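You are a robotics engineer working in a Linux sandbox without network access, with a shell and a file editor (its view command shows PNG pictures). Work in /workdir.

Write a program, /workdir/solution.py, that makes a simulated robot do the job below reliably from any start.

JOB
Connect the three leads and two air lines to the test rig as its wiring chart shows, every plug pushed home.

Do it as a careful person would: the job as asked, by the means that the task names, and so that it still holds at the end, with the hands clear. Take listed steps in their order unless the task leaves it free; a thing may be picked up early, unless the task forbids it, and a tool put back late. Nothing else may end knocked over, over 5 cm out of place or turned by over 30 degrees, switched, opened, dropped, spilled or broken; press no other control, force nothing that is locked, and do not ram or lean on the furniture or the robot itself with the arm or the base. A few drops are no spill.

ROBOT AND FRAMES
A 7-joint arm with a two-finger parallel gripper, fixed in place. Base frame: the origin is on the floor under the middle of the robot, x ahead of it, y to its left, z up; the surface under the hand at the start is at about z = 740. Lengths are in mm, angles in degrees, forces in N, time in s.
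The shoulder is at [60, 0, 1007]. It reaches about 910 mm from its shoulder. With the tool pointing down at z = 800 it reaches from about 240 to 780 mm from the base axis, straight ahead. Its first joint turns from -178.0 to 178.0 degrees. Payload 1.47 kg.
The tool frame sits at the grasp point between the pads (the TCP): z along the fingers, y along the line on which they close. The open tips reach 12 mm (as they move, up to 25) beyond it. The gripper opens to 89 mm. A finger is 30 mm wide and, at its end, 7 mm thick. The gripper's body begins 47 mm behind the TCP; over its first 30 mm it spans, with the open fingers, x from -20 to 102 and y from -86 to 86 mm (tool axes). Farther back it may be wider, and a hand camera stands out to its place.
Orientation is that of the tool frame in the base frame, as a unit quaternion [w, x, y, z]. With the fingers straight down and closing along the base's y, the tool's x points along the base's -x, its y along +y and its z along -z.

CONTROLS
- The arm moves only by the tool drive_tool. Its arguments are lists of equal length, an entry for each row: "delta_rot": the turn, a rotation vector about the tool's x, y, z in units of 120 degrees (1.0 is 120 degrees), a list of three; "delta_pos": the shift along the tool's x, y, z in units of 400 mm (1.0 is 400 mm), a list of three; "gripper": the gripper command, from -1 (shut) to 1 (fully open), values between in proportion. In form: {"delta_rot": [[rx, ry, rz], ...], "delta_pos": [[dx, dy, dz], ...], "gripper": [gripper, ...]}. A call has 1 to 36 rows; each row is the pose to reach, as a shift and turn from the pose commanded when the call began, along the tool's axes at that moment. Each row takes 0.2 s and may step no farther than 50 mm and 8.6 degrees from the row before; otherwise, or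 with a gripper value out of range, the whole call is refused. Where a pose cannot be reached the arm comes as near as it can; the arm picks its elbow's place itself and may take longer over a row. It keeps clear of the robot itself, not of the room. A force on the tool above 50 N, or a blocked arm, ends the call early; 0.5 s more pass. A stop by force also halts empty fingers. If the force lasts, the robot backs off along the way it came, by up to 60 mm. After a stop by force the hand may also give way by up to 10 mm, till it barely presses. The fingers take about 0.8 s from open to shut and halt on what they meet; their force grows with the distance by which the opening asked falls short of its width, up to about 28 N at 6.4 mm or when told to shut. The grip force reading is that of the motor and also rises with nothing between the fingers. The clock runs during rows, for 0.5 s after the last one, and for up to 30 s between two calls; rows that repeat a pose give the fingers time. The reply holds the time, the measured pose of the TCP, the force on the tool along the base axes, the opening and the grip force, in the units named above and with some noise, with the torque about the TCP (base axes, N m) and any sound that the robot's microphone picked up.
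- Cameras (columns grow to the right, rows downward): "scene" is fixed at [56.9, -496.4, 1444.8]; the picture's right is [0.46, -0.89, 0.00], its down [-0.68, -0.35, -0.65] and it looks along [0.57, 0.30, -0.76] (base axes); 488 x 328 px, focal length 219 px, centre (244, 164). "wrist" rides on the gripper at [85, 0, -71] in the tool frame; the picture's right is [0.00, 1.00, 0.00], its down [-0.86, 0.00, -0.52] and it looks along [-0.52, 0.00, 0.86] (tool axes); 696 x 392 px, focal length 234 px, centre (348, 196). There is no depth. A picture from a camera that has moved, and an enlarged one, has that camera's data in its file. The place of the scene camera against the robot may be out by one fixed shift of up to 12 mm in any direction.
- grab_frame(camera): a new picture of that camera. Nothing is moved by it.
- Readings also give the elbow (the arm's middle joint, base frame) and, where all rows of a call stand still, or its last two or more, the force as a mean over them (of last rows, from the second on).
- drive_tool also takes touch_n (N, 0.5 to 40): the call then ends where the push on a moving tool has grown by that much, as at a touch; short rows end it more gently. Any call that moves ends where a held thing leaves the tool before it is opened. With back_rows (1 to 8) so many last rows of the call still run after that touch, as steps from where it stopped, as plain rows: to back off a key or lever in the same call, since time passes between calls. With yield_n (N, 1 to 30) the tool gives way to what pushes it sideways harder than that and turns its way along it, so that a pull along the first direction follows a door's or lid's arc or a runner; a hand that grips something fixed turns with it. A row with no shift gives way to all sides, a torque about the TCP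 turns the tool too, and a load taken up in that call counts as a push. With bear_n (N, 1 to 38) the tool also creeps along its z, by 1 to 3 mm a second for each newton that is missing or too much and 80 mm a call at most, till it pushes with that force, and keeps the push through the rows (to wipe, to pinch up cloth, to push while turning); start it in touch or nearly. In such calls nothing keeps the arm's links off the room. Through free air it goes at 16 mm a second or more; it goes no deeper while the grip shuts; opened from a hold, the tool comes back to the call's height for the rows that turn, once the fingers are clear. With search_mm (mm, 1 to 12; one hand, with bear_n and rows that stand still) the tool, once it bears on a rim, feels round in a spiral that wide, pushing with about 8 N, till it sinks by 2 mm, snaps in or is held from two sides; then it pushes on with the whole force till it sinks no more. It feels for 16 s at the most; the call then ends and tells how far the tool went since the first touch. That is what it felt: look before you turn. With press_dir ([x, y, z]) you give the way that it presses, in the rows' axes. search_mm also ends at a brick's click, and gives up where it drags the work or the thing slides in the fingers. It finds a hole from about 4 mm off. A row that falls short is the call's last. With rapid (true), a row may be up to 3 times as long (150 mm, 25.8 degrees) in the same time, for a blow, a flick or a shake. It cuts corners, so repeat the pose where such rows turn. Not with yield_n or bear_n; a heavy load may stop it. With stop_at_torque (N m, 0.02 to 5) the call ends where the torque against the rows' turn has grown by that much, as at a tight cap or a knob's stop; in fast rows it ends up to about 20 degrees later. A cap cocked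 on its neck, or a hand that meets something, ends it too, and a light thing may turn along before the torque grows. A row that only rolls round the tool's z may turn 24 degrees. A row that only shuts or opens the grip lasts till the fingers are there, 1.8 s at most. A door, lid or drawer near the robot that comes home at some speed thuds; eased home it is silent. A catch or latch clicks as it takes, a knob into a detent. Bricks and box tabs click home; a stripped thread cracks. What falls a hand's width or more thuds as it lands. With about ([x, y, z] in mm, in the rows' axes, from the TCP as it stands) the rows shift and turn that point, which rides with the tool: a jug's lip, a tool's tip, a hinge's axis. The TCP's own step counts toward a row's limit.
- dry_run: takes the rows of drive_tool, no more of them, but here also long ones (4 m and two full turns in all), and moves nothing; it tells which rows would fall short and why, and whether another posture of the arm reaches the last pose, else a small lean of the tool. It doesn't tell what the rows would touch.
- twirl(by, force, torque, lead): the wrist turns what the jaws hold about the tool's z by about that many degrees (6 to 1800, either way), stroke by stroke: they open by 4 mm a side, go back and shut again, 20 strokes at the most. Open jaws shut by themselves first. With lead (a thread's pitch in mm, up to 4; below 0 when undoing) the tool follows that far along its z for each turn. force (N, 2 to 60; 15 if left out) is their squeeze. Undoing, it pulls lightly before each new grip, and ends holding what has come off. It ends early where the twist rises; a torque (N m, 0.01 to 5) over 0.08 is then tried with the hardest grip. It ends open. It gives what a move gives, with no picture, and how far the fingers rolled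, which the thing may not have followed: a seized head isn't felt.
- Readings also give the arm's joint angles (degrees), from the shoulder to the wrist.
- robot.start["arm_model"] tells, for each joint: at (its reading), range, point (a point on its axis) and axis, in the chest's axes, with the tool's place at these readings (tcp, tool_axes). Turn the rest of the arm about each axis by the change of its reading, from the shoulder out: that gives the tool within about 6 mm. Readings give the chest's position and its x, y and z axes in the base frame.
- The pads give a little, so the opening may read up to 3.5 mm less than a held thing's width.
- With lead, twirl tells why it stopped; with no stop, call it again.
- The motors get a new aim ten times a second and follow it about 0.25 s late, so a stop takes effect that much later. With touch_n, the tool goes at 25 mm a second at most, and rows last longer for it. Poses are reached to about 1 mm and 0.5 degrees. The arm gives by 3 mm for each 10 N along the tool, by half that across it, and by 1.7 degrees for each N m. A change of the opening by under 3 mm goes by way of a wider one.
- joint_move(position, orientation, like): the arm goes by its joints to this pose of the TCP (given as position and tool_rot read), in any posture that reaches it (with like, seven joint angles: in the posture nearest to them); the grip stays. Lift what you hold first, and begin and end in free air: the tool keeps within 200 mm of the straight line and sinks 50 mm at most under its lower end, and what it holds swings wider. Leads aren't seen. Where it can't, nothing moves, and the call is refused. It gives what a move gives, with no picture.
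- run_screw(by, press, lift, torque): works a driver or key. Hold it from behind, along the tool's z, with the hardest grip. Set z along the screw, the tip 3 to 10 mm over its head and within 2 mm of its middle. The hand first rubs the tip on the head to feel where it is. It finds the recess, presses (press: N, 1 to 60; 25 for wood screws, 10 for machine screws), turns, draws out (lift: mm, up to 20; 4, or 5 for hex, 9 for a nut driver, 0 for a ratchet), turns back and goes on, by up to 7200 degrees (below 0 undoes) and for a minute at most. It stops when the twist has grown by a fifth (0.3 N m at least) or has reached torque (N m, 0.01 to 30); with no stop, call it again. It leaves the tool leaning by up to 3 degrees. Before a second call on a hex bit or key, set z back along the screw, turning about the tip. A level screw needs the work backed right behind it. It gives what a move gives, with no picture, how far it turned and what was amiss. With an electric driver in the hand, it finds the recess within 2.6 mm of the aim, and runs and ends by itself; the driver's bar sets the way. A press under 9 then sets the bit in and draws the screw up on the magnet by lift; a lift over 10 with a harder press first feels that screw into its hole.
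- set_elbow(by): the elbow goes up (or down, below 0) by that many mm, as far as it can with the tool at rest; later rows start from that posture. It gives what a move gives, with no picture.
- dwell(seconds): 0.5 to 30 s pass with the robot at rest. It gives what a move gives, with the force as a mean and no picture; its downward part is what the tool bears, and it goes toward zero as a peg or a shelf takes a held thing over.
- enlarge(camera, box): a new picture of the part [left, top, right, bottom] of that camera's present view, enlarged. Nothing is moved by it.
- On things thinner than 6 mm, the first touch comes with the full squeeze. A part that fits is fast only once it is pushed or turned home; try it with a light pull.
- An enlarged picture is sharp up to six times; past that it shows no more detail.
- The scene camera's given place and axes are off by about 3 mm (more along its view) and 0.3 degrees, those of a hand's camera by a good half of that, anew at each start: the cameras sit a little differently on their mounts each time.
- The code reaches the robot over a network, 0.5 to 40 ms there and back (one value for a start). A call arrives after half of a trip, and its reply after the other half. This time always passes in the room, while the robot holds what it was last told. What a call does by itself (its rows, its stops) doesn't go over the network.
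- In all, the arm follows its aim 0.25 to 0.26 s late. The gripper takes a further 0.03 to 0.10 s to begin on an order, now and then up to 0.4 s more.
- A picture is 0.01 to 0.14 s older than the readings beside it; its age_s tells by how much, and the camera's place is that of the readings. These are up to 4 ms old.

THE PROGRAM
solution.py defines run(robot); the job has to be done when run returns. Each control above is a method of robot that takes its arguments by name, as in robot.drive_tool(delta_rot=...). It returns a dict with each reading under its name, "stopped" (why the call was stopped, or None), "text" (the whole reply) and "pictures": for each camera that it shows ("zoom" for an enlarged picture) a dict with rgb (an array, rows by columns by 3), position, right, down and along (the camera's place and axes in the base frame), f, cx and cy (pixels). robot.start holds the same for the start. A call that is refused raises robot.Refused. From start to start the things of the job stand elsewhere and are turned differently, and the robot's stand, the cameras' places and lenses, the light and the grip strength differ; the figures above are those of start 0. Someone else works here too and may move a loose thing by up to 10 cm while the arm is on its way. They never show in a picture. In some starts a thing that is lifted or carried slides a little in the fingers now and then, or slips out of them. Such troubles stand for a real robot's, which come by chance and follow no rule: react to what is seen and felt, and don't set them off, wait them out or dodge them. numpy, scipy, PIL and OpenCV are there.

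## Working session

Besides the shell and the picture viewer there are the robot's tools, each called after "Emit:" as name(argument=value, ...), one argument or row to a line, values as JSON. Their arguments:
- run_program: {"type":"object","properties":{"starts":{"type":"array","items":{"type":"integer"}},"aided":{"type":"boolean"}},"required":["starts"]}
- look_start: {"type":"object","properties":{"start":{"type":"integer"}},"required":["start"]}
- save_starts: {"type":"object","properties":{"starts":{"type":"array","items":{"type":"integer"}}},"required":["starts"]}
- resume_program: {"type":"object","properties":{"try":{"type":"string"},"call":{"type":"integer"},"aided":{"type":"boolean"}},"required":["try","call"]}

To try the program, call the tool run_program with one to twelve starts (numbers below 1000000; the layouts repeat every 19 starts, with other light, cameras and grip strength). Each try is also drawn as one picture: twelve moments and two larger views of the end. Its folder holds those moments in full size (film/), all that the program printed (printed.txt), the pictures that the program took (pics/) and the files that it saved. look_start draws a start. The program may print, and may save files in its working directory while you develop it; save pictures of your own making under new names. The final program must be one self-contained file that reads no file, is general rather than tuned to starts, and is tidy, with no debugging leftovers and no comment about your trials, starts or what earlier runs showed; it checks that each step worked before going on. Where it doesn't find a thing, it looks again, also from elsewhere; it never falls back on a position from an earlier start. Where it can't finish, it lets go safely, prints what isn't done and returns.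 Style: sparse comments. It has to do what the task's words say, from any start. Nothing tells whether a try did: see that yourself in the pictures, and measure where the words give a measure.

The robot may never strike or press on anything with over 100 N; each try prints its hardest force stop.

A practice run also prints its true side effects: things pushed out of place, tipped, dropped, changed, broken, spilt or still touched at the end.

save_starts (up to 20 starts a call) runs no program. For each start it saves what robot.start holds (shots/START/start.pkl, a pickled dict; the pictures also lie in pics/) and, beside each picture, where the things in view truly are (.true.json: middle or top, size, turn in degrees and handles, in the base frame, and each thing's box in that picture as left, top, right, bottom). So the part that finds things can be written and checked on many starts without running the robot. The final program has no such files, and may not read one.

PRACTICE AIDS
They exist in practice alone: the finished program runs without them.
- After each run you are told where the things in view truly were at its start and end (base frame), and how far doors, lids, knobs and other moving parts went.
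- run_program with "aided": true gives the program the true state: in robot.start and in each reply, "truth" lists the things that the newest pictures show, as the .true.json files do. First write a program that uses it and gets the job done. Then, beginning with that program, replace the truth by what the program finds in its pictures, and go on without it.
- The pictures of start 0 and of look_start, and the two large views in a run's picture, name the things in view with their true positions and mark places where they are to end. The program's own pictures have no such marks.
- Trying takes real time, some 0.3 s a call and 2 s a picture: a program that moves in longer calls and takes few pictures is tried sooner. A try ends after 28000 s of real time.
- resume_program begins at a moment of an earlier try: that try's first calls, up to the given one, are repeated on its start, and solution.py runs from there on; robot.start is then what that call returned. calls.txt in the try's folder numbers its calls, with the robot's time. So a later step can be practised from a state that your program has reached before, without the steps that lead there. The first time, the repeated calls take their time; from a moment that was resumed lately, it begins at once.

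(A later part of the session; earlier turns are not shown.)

Emit:
run_program(
  starts=[2011,2012,2013,2014,2015,2016,2017,2018,31415,271828,500000,866025],
)

```text
start 2011: the program ran to its end; ended at 830 s after 520 calls; force stops 0; side effects: none; picture: runs/021_start2011/film.png
truly, at the start (base frame, mm): green lead middle [337.0, 217.0, 743.0]; green plug middle [329.0, 113.0, 747.0], turned -169.0 degrees; green plug middle [383.0, 123.0, 747.0], turned -169.0 degrees; yellow lead middle [382.0, 338.0, 743.0]; yellow plug middle [400.0, 235.0, 747.0], turned -155.0 degrees; yellow plug middle [449.0, 259.0, 747.0], turned -155.0 degrees; orange lead middle [598.0, 242.0, 743.0]; orange plug middle [577.0, 141.0, 747.0], turned -176.0 degrees; orange plug middle [632.0, 144.0, 747.0], turned -176.0 degrees; black air line middle [444.0, -380.0, 743.0]; black plug middle [378.0, -302.0, 747.0], turned 25.0 degrees; black plug middle [428.0, -279.0, 747.0], turned 25.0 degrees; blue air line middle [576.0, -479.0, 743.0]; blue plug middle [504.0, -406.0, 747.0], turned 29.0 degrees; blue plug middle [552.0, -380.0, 747.0], turned 29.0 degrees
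truly, at the end (base frame, mm): green lead middle [357.0, 37.0, 767.0]; green plug middle [446.0, 102.0, 776.0], turned -90.0 degrees; green plug middle [446.0, -31.0, 776.0], turned 90.0 degrees; yellow lead middle [353.0, 77.0, 765.0]; yellow plug middle [446.0, 9.0, 776.0], turned -90.0 degrees; yellow plug middle [446.0, 161.0, 776.0], turned -89.0 degrees; orange lead middle [351.0, -13.0, 763.0]; orange plug middle [446.0, -82.0, 776.0], turned -90.0 degrees; orange plug middle [446.0, 49.0, 776.0], turned -90.0 degrees; black air line middle [350.0, -213.0, 758.0]; black plug middle [444.0, -175.0, 776.0], turned -90.0 degrees; black plug middle [444.0, -264.0, 776.0], turned -90.0 degrees; blue air line middle [349.0, -177.0, 758.0]; blue plug middle [444.0, -135.0, 776.0], turned -90.0 degrees; blue plug middle [444.0, -224.0, 776.0], turned -90.0 degrees
All ten plugs are home.

start 2012: the program ran to its end; ended at 874 s after 532 calls; force stops 0; side effects: none; picture: runs/021_start2012/film.png
truly, at the start (base frame, mm): green lead middle [363.0, 419.0, 743.0]; green plug middle [337.0, 317.0, 747.0], turned -179.0 degrees; green plug middle [393.0, 319.0, 747.0], turned -180.0 degrees; yellow lead middle [357.0, 308.0, 743.0]; yellow plug middle [341.0, 205.0, 747.0], turned -173.0 degrees; yellow plug middle [396.0, 211.0, 747.0], turned -173.0 degrees; orange lead middle [473.0, 370.0, 743.0]; orange plug middle [476.0, 266.0, 747.0], turned -163.0 degrees; orange plug middle [529.0, 282.0, 747.0], turned -163.0 degrees; black air line middle [440.0, -415.0, 743.0]; black plug middle [388.0, -328.0, 747.0], turned 15.0 degrees; black plug middle [441.0, -313.0, 747.0], turned 15.0 degrees; blue air line middle [605.0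, -396.0, 743.0]; blue plug middle [566.0, -302.0, 747.0], turned 7.0 degrees; blue plug middle [620.0, -296.0, 747.0], turned 7.0 degrees; wiring chart middle [703.0, 7.0, 873.0], turned -96.0 degrees
truly, at the end (base frame, mm): green lead middle [352.0, 91.0, 758.0]; green plug middle [446.0, 19.0, 776.0], turned -90.0 degrees; green plug middle [446.0, 152.0, 776.0], turned -90.0 degrees; yellow lead middle [355.0, 140.0, 765.0]; yellow plug middle [446.0, 211.0, 775.0], turned 90.0 degrees; yellow plug middle [446.0, 59.0, 776.0], turned -90.0 degrees; orange lead middle [356.0, 29.0, 767.0]; orange plug middle [446.0, 99.0, 776.0], turned -90.0 degrees; orange plug middle [446.0, -32.0, 776.0], turned 93.0 degrees; black air line middle [350.0, -169.0, 757.0]; black plug middle [444.0, -125.0, 776.0], turned -90.0 degrees; black plug middle [444.0, -214.0, 776.0], turned -90.0 degrees; blue air line middle [349.0, -125.0, 759.0]; blue plug middle [444.0, -85.0, 776.0], turned -90.0 degrees; blue plug middle [444.0, -174.0, 777.0], turned -91.0 degrees; wiring chart middle [703.0, 7.0, 873.0], turned -96.0 degrees
All ten plugs are home.

start 2013: the program ran to its end; ended at 831 s after 516 calls; force stops 0; side effects: none; picture: runs/021_start2013/film.png
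truly, at the start (base frame, mm): green lead middle [373.0, 284.0, 743.0]; green plug middle [332.0, 188.0, 747.0], turned 172.0 degrees; green plug middle [387.0, 180.0, 747.0], turned 172.0 degrees; yellow lead middle [477.0, 337.0, 743.0]; yellow plug middle [428.0, 246.0, 747.0], turned 167.0 degrees; yellow plug middle [482.0, 233.0, 747.0], turned 167.0 degrees; orange lead middle [644.0, 306.0, 743.0]; orange plug middle [584.0, 221.0, 747.0], turned 161.0 degrees; orange plug middle [636.0, 203.0, 747.0], turned 161.0 degrees; black air line middle [351.0, -386.0, 743.0]; black plug middle [343.0, -285.0, 747.0], turned 20.0 degrees; blue air line middle [410.0, -455.0, 745.0]; blue plug middle [389.0, -355.0, 747.0], turned -4.0 degrees; blue plug middle [445.0, -359.0, 747.0], turned -4.0 degrees; wiring chart middle [770.0, -210.0, 873.0], turned -76.0 degrees
truly, at the end (base frame, mm): green lead middle [352.0, -10.0, 757.0]; green plug middle [446.0, -81.0, 776.0], turned -90.0 degrees; green plug middle [446.0, 52.0, 776.0], turned -90.0 degrees; yellow lead middle [354.0, 34.0, 759.0]; yellow plug middle [446.0, -41.0, 776.0], turned -90.0 degrees; yellow plug middle [446.0, 111.0, 776.0], turned -90.0 degrees; orange lead middle [352.0, -64.0, 759.0]; orange plug middle [446.0, -132.0, 776.0], turned -90.0 degrees; orange plug middle [446.0, -1.0, 776.0], turned -90.0 degrees; black air line middle [350.0, -266.0, 760.0]; black plug middle [444.0, -225.0, 776.0], turned -90.0 degrees; black plug middle [443.0, -314.0, 777.0], turned -90.0 degrees; blue air line middle [349.0, -224.0, 761.0]; blue plug middle [444.0, -185.0, 776.0], turned -90.0 degrees; blue plug middle [443.0, -274.0, 776.0], turned -85.0 degrees
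All ten plugs are home.

start 2014: the program ran to its end; ended at 867 s after 535 calls; force stops 0; side effects: none; picture: runs/021_start2014/film.png
truly, at the start (base frame, mm): green lead middle [329.0, 105.0, 747.0]; green plug middle [350.0, 4.0, 747.0], turned -153.0 degrees; green plug middle [399.0, 29.0, 747.0], turned -153.0 degrees; yellow lead middle [374.0, 238.0, 743.0]; yellow plug middle [327.0, 145.0, 747.0], turned 169.0 degrees; yellow plug middle [381.0, 135.0, 747.0], turned 169.0 degrees; orange lead middle [607.0, 213.0, 743.0]; orange plug middle [583.0, 112.0, 747.0], turned -178.0 degrees; orange plug middle [638.0, 114.0, 747.0], turned -178.0 degrees; black air line middle [338.0, -529.0, 743.0]; black plug middle [359.0, -430.0, 747.0], turned -28.0 degrees; black plug middle [408.0, -455.0, 747.0], turned -28.0 degrees; blue air line middle [550.0, -509.0, 743.0]; blue plug middle [469.0, -447.0, 747.0], turned 37.0 degrees; blue plug middle [513.0, -414.0, 747.0], turned 37.0 degrees; wiring chart middle [762.0, -219.0, 873.0], turned -108.0 degrees
truly, at the end (base frame, mm): green lead middle [358.0, -64.0, 769.0]; green plug middle [446.0, 2.0, 776.0], turned -90.0 degrees; green plug middle [446.0, -131.0, 776.0], turned 90.0 degrees; yellow lead middle [354.0, -23.0, 760.0]; yellow plug middle [446.0, -91.0, 776.0], turned -90.0 degrees; yellow plug middle [446.0, 61.0, 776.0], turned -90.0 degrees; orange lead middle [352.0, -113.0, 759.0]; orange plug middle [446.0, -182.0, 776.0], turned -90.0 degrees; orange plug middle [446.0, -51.0, 776.0], turned -90.0 degrees; black air line middle [350.0, -314.0, 758.0]; black plug middle [444.0, -275.0, 776.0], turned -90.0 degrees; black plug middle [444.0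, -364.0, 776.0], turned -90.0 degrees; blue air line middle [349.0, -277.0, 759.0]; blue plug middle [444.0, -235.0, 776.0], turned -90.0 degrees; blue plug middle [444.0, -324.0, 776.0], turned -90.0 degrees
All ten plugs are home.

start 2015: the program ran to its end; ended at 859 s after 530 calls; force stops 0; side effects: none; picture: runs/021_start2015/film.png
truly, at the start (base frame, mm): green lead middle [454.0, 346.0, 744.0]; green plug middle [384.0, 270.0, 747.0], turned 153.0 degrees; green plug middle [432.0, 244.0, 747.0], turned 152.0 degrees; yellow lead middle [498.0, 410.0, 743.0]; yellow plug middle [499.0, 306.0, 747.0], turned -164.0 degrees; yellow plug middle [552.0, 322.0, 747.0], turned -164.0 degrees; orange lead middle [606.0, 352.0, 743.0]; orange plug middle [621.0, 249.0, 747.0], turned -156.0 degrees; orange plug middle [672.0, 271.0, 747.0], turned -156.0 degrees; black air line middle [337.0, -395.0, 743.0]; black plug middle [359.0, -296.0, 747.0], turned -28.0 degrees; black plug middle [408.0, -322.0, 747.0], turned -28.0 degrees; blue air line middle [488.0, -373.0, 743.0]; blue plug middle [469.0, -273.0, 747.0], turned -5.0 degrees; blue plug middle [524.0, -278.0, 747.0], turned -5.0 degrees
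truly, at the end (base frame, mm): green lead middle [403.0, 92.0, 757.0]; green plug middle [496.0, 19.0, 776.0], turned -90.0 degrees; green plug middle [496.0, 152.0, 776.0], turned -90.0 degrees; yellow lead middle [409.0, 123.0, 765.0]; yellow plug middle [496.0, 211.0, 776.0], turned -90.0 degrees; yellow plug middle [496.0, 59.0, 776.0], turned 90.0 degrees; orange lead middle [401.0, 41.0, 764.0]; orange plug middle [496.0, -32.0, 776.0], turned -90.0 degrees; orange plug middle [496.0, 99.0, 776.0], turned -90.0 degrees; black air line middle [399.0, -166.0, 760.0]; black plug middle [494.0, -125.0, 776.0], turned -90.0 degrees; black plug middle [494.0, -214.0, 776.0], turned -90.0 degrees; blue air line middle [399.0, -124.0, 758.0]; blue plug middle [494.0, -85.0, 776.0], turned -90.0 degrees; blue plug middle [494.0, -174.0, 776.0], turned -90.0 degrees
All ten plugs are home.

start 2016: the program ran to its end; ended at 846 s after 524 calls; force stops 0; side effects: none; picture: runs/021_start2016/film.png
truly, at the start (base frame, mm): green lead middle [409.0, 239.0, 743.0]; green plug middle [423.0, 136.0, 747.0], turned -157.0 degrees; green plug middle [474.0, 157.0, 747.0], turned -157.0 degrees; yellow lead middle [552.0, 377.0, 743.0]; yellow plug middle [502.0, 286.0, 747.0], turned 167.0 degrees; yellow plug middle [556.0, 273.0, 747.0], turned 167.0 degrees; orange lead middle [668.0, 304.0, 743.0]; orange plug middle [636.0, 206.0, 747.0], turned 177.0 degrees; orange plug middle [691.0, 203.0, 747.0], turned 177.0 degrees; black air line middle [397.0, -470.0, 743.0]; black plug middle [363.0, -374.0, 747.0], turned 4.0 degrees; black plug middle [418.0, -370.0, 747.0], turned 4.0 degrees; blue air line middle [624.0, -449.0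, 743.0]; blue plug middle [627.0, -347.0, 747.0], turned -17.0 degrees; blue plug middle [679.0, -363.0, 747.0], turned -17.0 degrees
truly, at the end (base frame, mm): green lead middle [412.0, 33.0, 766.0]; green plug middle [496.0, 102.0, 776.0], turned -90.0 degrees; green plug middle [496.0, -31.0, 776.0], turned 92.0 degrees; yellow lead middle [405.0, 76.0, 759.0]; yellow plug middle [496.0, 9.0, 776.0], turned -90.0 degrees; yellow plug middle [496.0, 161.0, 776.0], turned -89.0 degrees; orange lead middle [403.0, -1.0, 766.0]; orange plug middle [496.0, -82.0, 776.0], turned -90.0 degrees; orange plug middle [496.0, 49.0, 776.0], turned -90.0 degrees; black air line middle [400.0, -214.0, 759.0]; black plug middle [493.0, -175.0, 777.0], turned -90.0 degrees; black plug middle [494.0, -264.0, 776.0], turned -90.0 degrees; blue air line middle [400.0, -186.0, 767.0]; blue plug middle [494.0, -224.0, 776.0], turned 91.0 degrees; blue plug middle [494.0, -135.0, 776.0], turned -90.0 degrees
All ten plugs are home.

start 2017: the program ran to its end; ended at 803 s after 518 calls; force stops 0; side effects: none; picture: runs/021_start2017/film.png
truly, at the start (base frame, mm): green lead middle [446.0, 307.0, 752.0]; green plug middle [394.0, 232.0, 747.0], turned 143.0 degrees; green plug middle [438.0, 199.0, 747.0], turned 144.0 degrees; yellow lead middle [416.0, 416.0, 743.0]; yellow plug middle [432.0, 313.0, 747.0], turned -156.0 degrees; yellow plug middle [482.0, 335.0, 747.0], turned -156.0 degrees; orange lead middle [629.0, 352.0, 743.0]; orange plug middle [609.0, 251.0, 747.0], turned -176.0 degrees; orange plug middle [664.0, 255.0, 747.0], turned -176.0 degrees; black air line middle [357.0, -295.0, 743.0]; black plug middle [306.0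, -207.0, 747.0], turned 15.0 degrees; black plug middle [359.0, -193.0, 747.0], turned 15.0 degrees; blue air line middle [573.0, -416.0, 743.0]; blue plug middle [589.0, -315.0, 747.0], turned -25.0 degrees; blue plug middle [639.0, -338.0, 747.0], turned -25.0 degrees; wiring chart middle [798.0, -36.0, 873.0], turned -84.0 degrees
truly, at the end (base frame, mm): green lead middle [356.0, 66.0, 759.0]; green plug middle [446.0, 19.0, 776.0], turned -90.0 degrees; green plug middle [446.0, 152.0, 776.0], turned -90.0 degrees; yellow lead middle [356.0, 141.0, 766.0]; yellow plug middle [446.0, 211.0, 776.0], turned 89.0 degrees; yellow plug middle [446.0, 59.0, 776.0], turned -90.0 degrees; orange lead middle [356.0, 29.0, 767.0]; orange plug middle [446.0, 99.0, 776.0], turned -90.0 degrees; orange plug middle [446.0, -32.0, 776.0], turned 94.0 degrees; black air line middle [355.0, -180.0, 766.0]; black plug middle [444.0, -214.0, 776.0], turned 90.0 degrees; black plug middle [444.0, -125.0, 776.0], turned -90.0 degrees; blue air line middle [349.0, -132.0, 774.0]; blue plug middle [444.0, -174.0, 776.0], turned 90.0 degrees; blue plug middle [444.0, -85.0, 776.0], turned -90.0 degrees
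All ten plugs are home.

start 2018: the program ran to its end; ended at 883 s after 529 calls; force stops 0; side effects: none; picture: runs/021_start2018/film.png
truly, at the start (base frame, mm): green lead middle [435.0, 359.0, 743.0]; green plug middle [404.0, 259.0, 747.0], turned 179.0 degrees; green plug middle [459.0, 258.0, 747.0], turned 179.0 degrees; yellow lead middle [535.0, 435.0, 743.0]; yellow plug middle [512.0, 333.0, 747.0], turned -177.0 degrees; yellow plug middle [567.0, 336.0, 747.0], turned -177.0 degrees; orange lead middle [641.0, 378.0, 743.0]; orange plug middle [646.0, 274.0, 747.0], turned -161.0 degrees; orange plug middle [698.0, 292.0, 747.0], turned -161.0 degrees; black air line middle [455.0, -360.0, 745.0]; black plug middle [384.0, -286.0, 747.0], turned 28.0 degrees; black plug middle [433.0, -262.0, 747.0], turned 28.0 degrees; blue air line middle [488.0, -301.0, 743.0]; blue plug middle [486.0, -199.0, 747.0], turned -15.0 degrees; blue plug middle [540.0, -213.0, 747.0], turned -15.0 degrees
truly, at the end (base frame, mm): green lead middle [407.0, 127.0, 765.0]; green plug middle [496.0, 202.0, 776.0], turned -90.0 degrees; green plug middle [496.0, 69.0, 776.0], turned 90.0 degrees; yellow lead middle [407.0, 191.0, 767.0]; yellow plug middle [496.0, 261.0, 776.0], turned 90.0 degrees; yellow plug middle [496.0, 109.0, 776.0], turned -90.0 degrees; orange lead middle [401.0, 94.0, 771.0]; orange plug middle [496.0, 18.0, 776.0], turned -90.0 degrees; orange plug middle [496.0, 149.0, 776.0], turned -90.0 degrees; black air line middle [400.0, -112.0, 758.0]; black plug middle [494.0, -75.0, 776.0], turned -90.0 degrees; black plug middle [494.0, -164.0, 776.0], turned -90.0 degrees; blue air line middle [400.0, -85.0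, 767.0]; blue plug middle [494.0, -124.0, 776.0], turned 90.0 degrees; blue plug middle [494.0, -35.0, 776.0], turned -89.0 degrees; wiring chart middle [759.0, -45.0, 873.0], turned -94.0 degrees
All ten plugs are home.

start 31415: the program ran to its end; ended at 851 s after 515 calls; force stops 0; side effects: none; picture: runs/021_start31415/film.png
truly, at the start (base frame, mm): green lead middle [311.0, 304.0, 743.0]; green plug middle [347.0, 206.0, 747.0], turned -144.0 degrees; green plug middle [392.0, 239.0, 747.0], turned -144.0 degrees; yellow lead middle [588.0, 229.0, 743.0]; yellow plug middle [578.0, 165.0, 747.0], turned 148.0 degrees; yellow plug middle [624.0, 136.0, 747.0], turned 148.0 degrees; orange lead middle [623.0, 378.0, 743.0]; orange plug middle [582.0, 283.0, 747.0], turned 172.0 degrees; orange plug middle [636.0, 275.0, 747.0], turned 172.0 degrees; black air line middle [443.0, -340.0, 743.0]; black plug middle [368.0, -274.0, 747.0], turned 36.0 degrees; black plug middle [412.0, -242.0, 747.0], turned 36.0 degrees; blue air line middle [530.0, -438.0, 743.0]; blue plug middle [495.0, -343.0, 747.0], turned 5.0 degrees; blue plug middle [550.0, -338.0, 747.0], turned 5.0 degrees; wiring chart middle [799.0, -63.0, 873.0], turned -99.0 degrees
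truly, at the end (base frame, mm): green lead middle [352.0, 35.0, 757.0]; green plug middle [446.0, -31.0, 776.0], turned -90.0 degrees; green plug middle [446.0, 102.0, 776.0], turned -90.0 degrees; yellow lead middle [360.0, 88.0, 756.0]; yellow plug middle [446.0, 161.0, 776.0], turned 90.0 degrees; yellow plug middle [446.0, 9.0, 776.0], turned -90.0 degrees; orange lead middle [351.0, -13.0, 760.0]; orange plug middle [446.0, -82.0, 776.0], turned -90.0 degrees; orange plug middle [446.0, 49.0, 776.0], turned -90.0 degrees; black air line middle [351.0, -210.0, 758.0]; black plug middle [444.0, -175.0, 776.0], turned -90.0 degrees; black plug middle [444.0, -264.0, 776.0], turned -90.0 degrees; blue air line middle [349.0, -178.0, 759.0]; blue plug middle [444.0, -135.0, 776.0], turned -90.0 degrees; blue plug middle [444.0, -224.0, 776.0], turned -90.0 degrees
All ten plugs are home.

start 271828: the program ran to its end; ended at 814 s after 517 calls; force stops 0; side effects: none; picture: runs/021_start271828/film.png
truly, at the start (base frame, mm): green lead middle [354.0, 334.0, 743.0]; green plug middle [344.0, 230.0, 747.0], turned -170.0 degrees; green plug middle [398.0, 240.0, 747.0], turned -170.0 degrees; yellow lead middle [519.0, 322.0, 743.0]; yellow plug middle [454.0, 240.0, 747.0], turned 157.0 degrees; yellow plug middle [505.0, 219.0, 747.0], turned 157.0 degrees; orange lead middle [716.0, 244.0, 743.0]; orange plug middle [651.0, 163.0, 747.0], turned 157.0 degrees; orange plug middle [702.0, 142.0, 747.0], turned 157.0 degrees; black air line middle [413.0, -383.0, 743.0]; black plug middle [431.0, -284.0, 747.0], turned -26.0 degrees; black plug middle [480.0, -308.0, 747.0], turned -26.0 degrees; blue air line middle [598.0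, -465.0, 743.0]; blue plug middle [547.0, -376.0, 747.0], turned 14.0 degrees; blue plug middle [601.0, -363.0, 747.0], turned 14.0 degrees
truly, at the end (base frame, mm): green lead middle [402.0, 40.0, 757.0]; green plug middle [496.0, -31.0, 776.0], turned -90.0 degrees; green plug middle [496.0, 102.0, 776.0], turned -90.0 degrees; yellow lead middle [404.0, 83.0, 759.0]; yellow plug middle [496.0, 9.0, 776.0], turned -90.0 degrees; yellow plug middle [496.0, 161.0, 776.0], turned -90.0 degrees; orange lead middle [402.0, -13.0, 759.0]; orange plug middle [496.0, -82.0, 776.0], turned -90.0 degrees; orange plug middle [496.0, 49.0, 776.0], turned -90.0 degrees; black air line middle [400.0, -212.0, 759.0]; black plug middle [494.0, -175.0, 776.0], turned -90.0 degrees; black plug middle [494.0, -264.0, 776.0], turned -90.0 degrees; blue air line middle [400.0, -185.0, 767.0]; blue plug middle [494.0, -224.0, 776.0], turned 90.0 degrees; blue plug middle [494.0, -135.0, 776.0], turned -90.0 degrees
All ten plugs are home.

start 500000: the program ran to its end; ended at 823 s after 525 calls; force stops 0; side effects: none; picture: runs/021_start500000/film.png
truly, at the start (base frame, mm): green lead middle [485.0, 163.0, 743.0]; green plug middle [432.0, 73.0, 747.0], turned 165.0 degrees; green plug middle [485.0, 59.0, 747.0], turned 165.0 degrees; yellow lead middle [545.0, 283.0, 744.0]; yellow plug middle [500.0, 189.0, 747.0], turned 170.0 degrees; yellow plug middle [554.0, 179.0, 747.0], turned 170.0 degrees; orange lead middle [600.0, 193.0, 743.0]; black air line middle [446.0, -508.0, 743.0]; black plug middle [453.0, -407.0, 747.0], turned -19.0 degrees; black plug middle [505.0, -425.0, 747.0], turned -19.0 degrees; blue air line middle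 [596.0, -597.0, 743.0]; blue plug middle [546.0, -508.0, 747.0], turned 14.0 degrees; blue plug middle [599.0, -495.0, 747.0], turned 14.0 degrees
truly, at the end (base frame, mm): green lead middle [410.0, -74.0, 765.0]; green plug middle [496.0, 2.0, 776.0], turned -90.0 degrees; green plug middle [496.0, -131.0, 776.0], turned 93.0 degrees; yellow lead middle [407.0, -20.0, 765.0]; yellow plug middle [496.0, 61.0, 776.0], turned -90.0 degrees; yellow plug middle [496.0, -91.0, 776.0], turned 91.0 degrees; orange lead middle [401.0, -109.0, 766.0]; orange plug middle [496.0, -182.0, 776.0], turned -90.0 degrees; orange plug middle [496.0, -51.0, 776.0], turned -90.0 degrees; black air line middle [400.0, -314.0, 758.0]; black plug middle [494.0, -275.0, 776.0], turned -90.0 degrees; black plug middle [494.0, -364.0, 776.0], turned -90.0 degrees; blue air line middle [399.0, -278.0, 759.0]; blue plug middle [494.0, -235.0, 776.0], turned -90.0 degrees; blue plug middle [494.0, -324.0, 776.0], turned -90.0 degrees; wiring chart middle [731.0, -260.0, 873.0], turned -89.0 degrees
All ten plugs are home.

start 866025: the program ran to its end; ended at 869 s after 538 calls; force stops 0; side effects: none; picture: runs/021_start866025/film.png
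truly, at the start (base frame, mm): green lead middle [433.0, 348.0, 745.0]; green plug middle [380.0, 258.0, 747.0], turned 165.0 degrees; green plug middle [433.0, 244.0, 747.0], turned 168.0 degrees; yellow lead middle [480.0, 328.0, 743.0]; yellow plug middle [491.0, 225.0, 747.0], turned -158.0 degrees; yellow plug middle [542.0, 245.0, 747.0], turned -158.0 degrees; orange lead middle [641.0, 398.0, 743.0]; orange plug middle [606.0, 300.0, 747.0], turned 176.0 degrees; orange plug middle [661.0, 296.0, 747.0], turned 176.0 degrees; black air line middle [419.0, -470.0, 743.0]; black plug middle [456.0, -375.0, 747.0], turned -37.0 degrees; black plug middle [500.0, -408.0, 747.0], turned -37.0 degrees; blue air line middle [672.0, -428.0, 743.0]; blue plug middle [634.0, -333.0, 747.0], turned 6.0 degrees
truly, at the end (base frame, mm): green lead middle [402.0, 40.0, 758.0]; green plug middle [496.0, -31.0, 775.0], turned -90.0 degrees; green plug middle [496.0, 102.0, 776.0], turned -90.0 degrees; yellow lead middle [406.0, 90.0, 764.0]; yellow plug middle [496.0, 161.0, 776.0], turned 88.0 degrees; yellow plug middle [496.0, 9.0, 776.0], turned -90.0 degrees; orange lead middle [404.0, -21.0, 767.0]; orange plug middle [496.0, 49.0, 776.0], turned -90.0 degrees; orange plug middle [496.0, -82.0, 776.0], turned 90.0 degrees; black air line middle [406.0, -229.0, 766.0]; black plug middle [494.0, -264.0, 776.0], turned 91.0 degrees; black plug middle [494.0, -175.0, 776.0], turned -90.0 degrees; blue air line middle [399.0, -176.0, 760.0]; blue plug middle [494.0, -135.0, 776.0], turned -90.0 degrees; blue plug middle [494.0, -224.0, 776.0], turned -91.0 degrees
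All ten plugs are home.
```

```bash
cd /workdir; cmp solution.py runs/021_start866025/solution.py && echo same; cat runs/02[01]_start*/printed.txt | sort | uniq -c; python - <<'E'
import glob,cv2,numpy as np
ims=[]
for d in sorted(glob.glob('runs/02[01]_start*')):
    fs=sorted(glob.glob(d+'/pics/*_zoom.png'))[-4:]
    r=np.hstack([cv2.resize(cv2.imread(f)[55:175],None,fx=.55,fy=.55,interpolation=cv2.INTER_AREA) for f in fs])
    cv2.putText(r,d.split('start')[1],(2,14),0,.45,(0,0,255),1); ims.append(r)
cv2.imwrite('v/ends.png',np.vstack(ims))
E
```

```text
same
     24 All ten plugs are home.
```

View /workdir/v/ends.png

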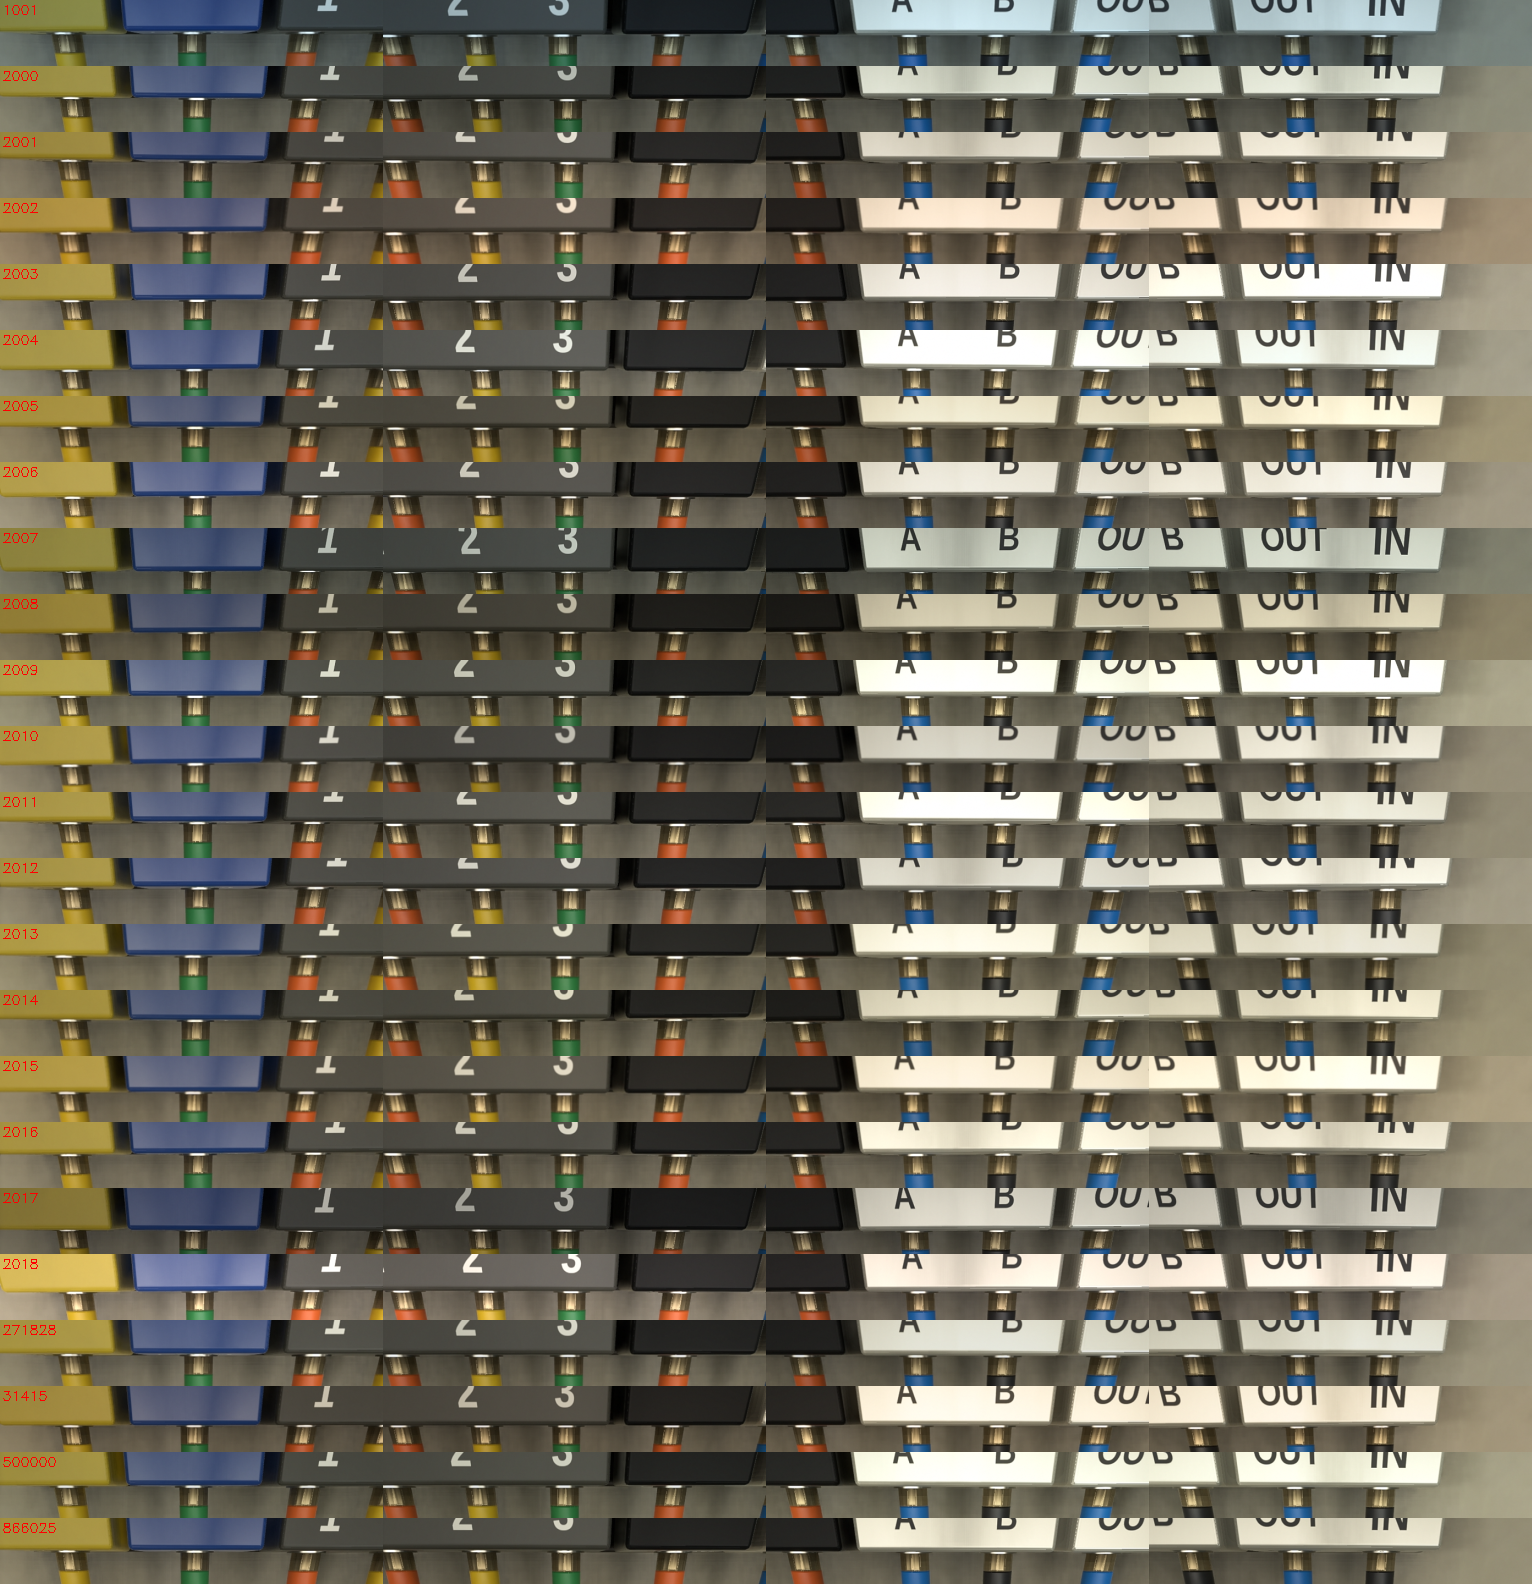

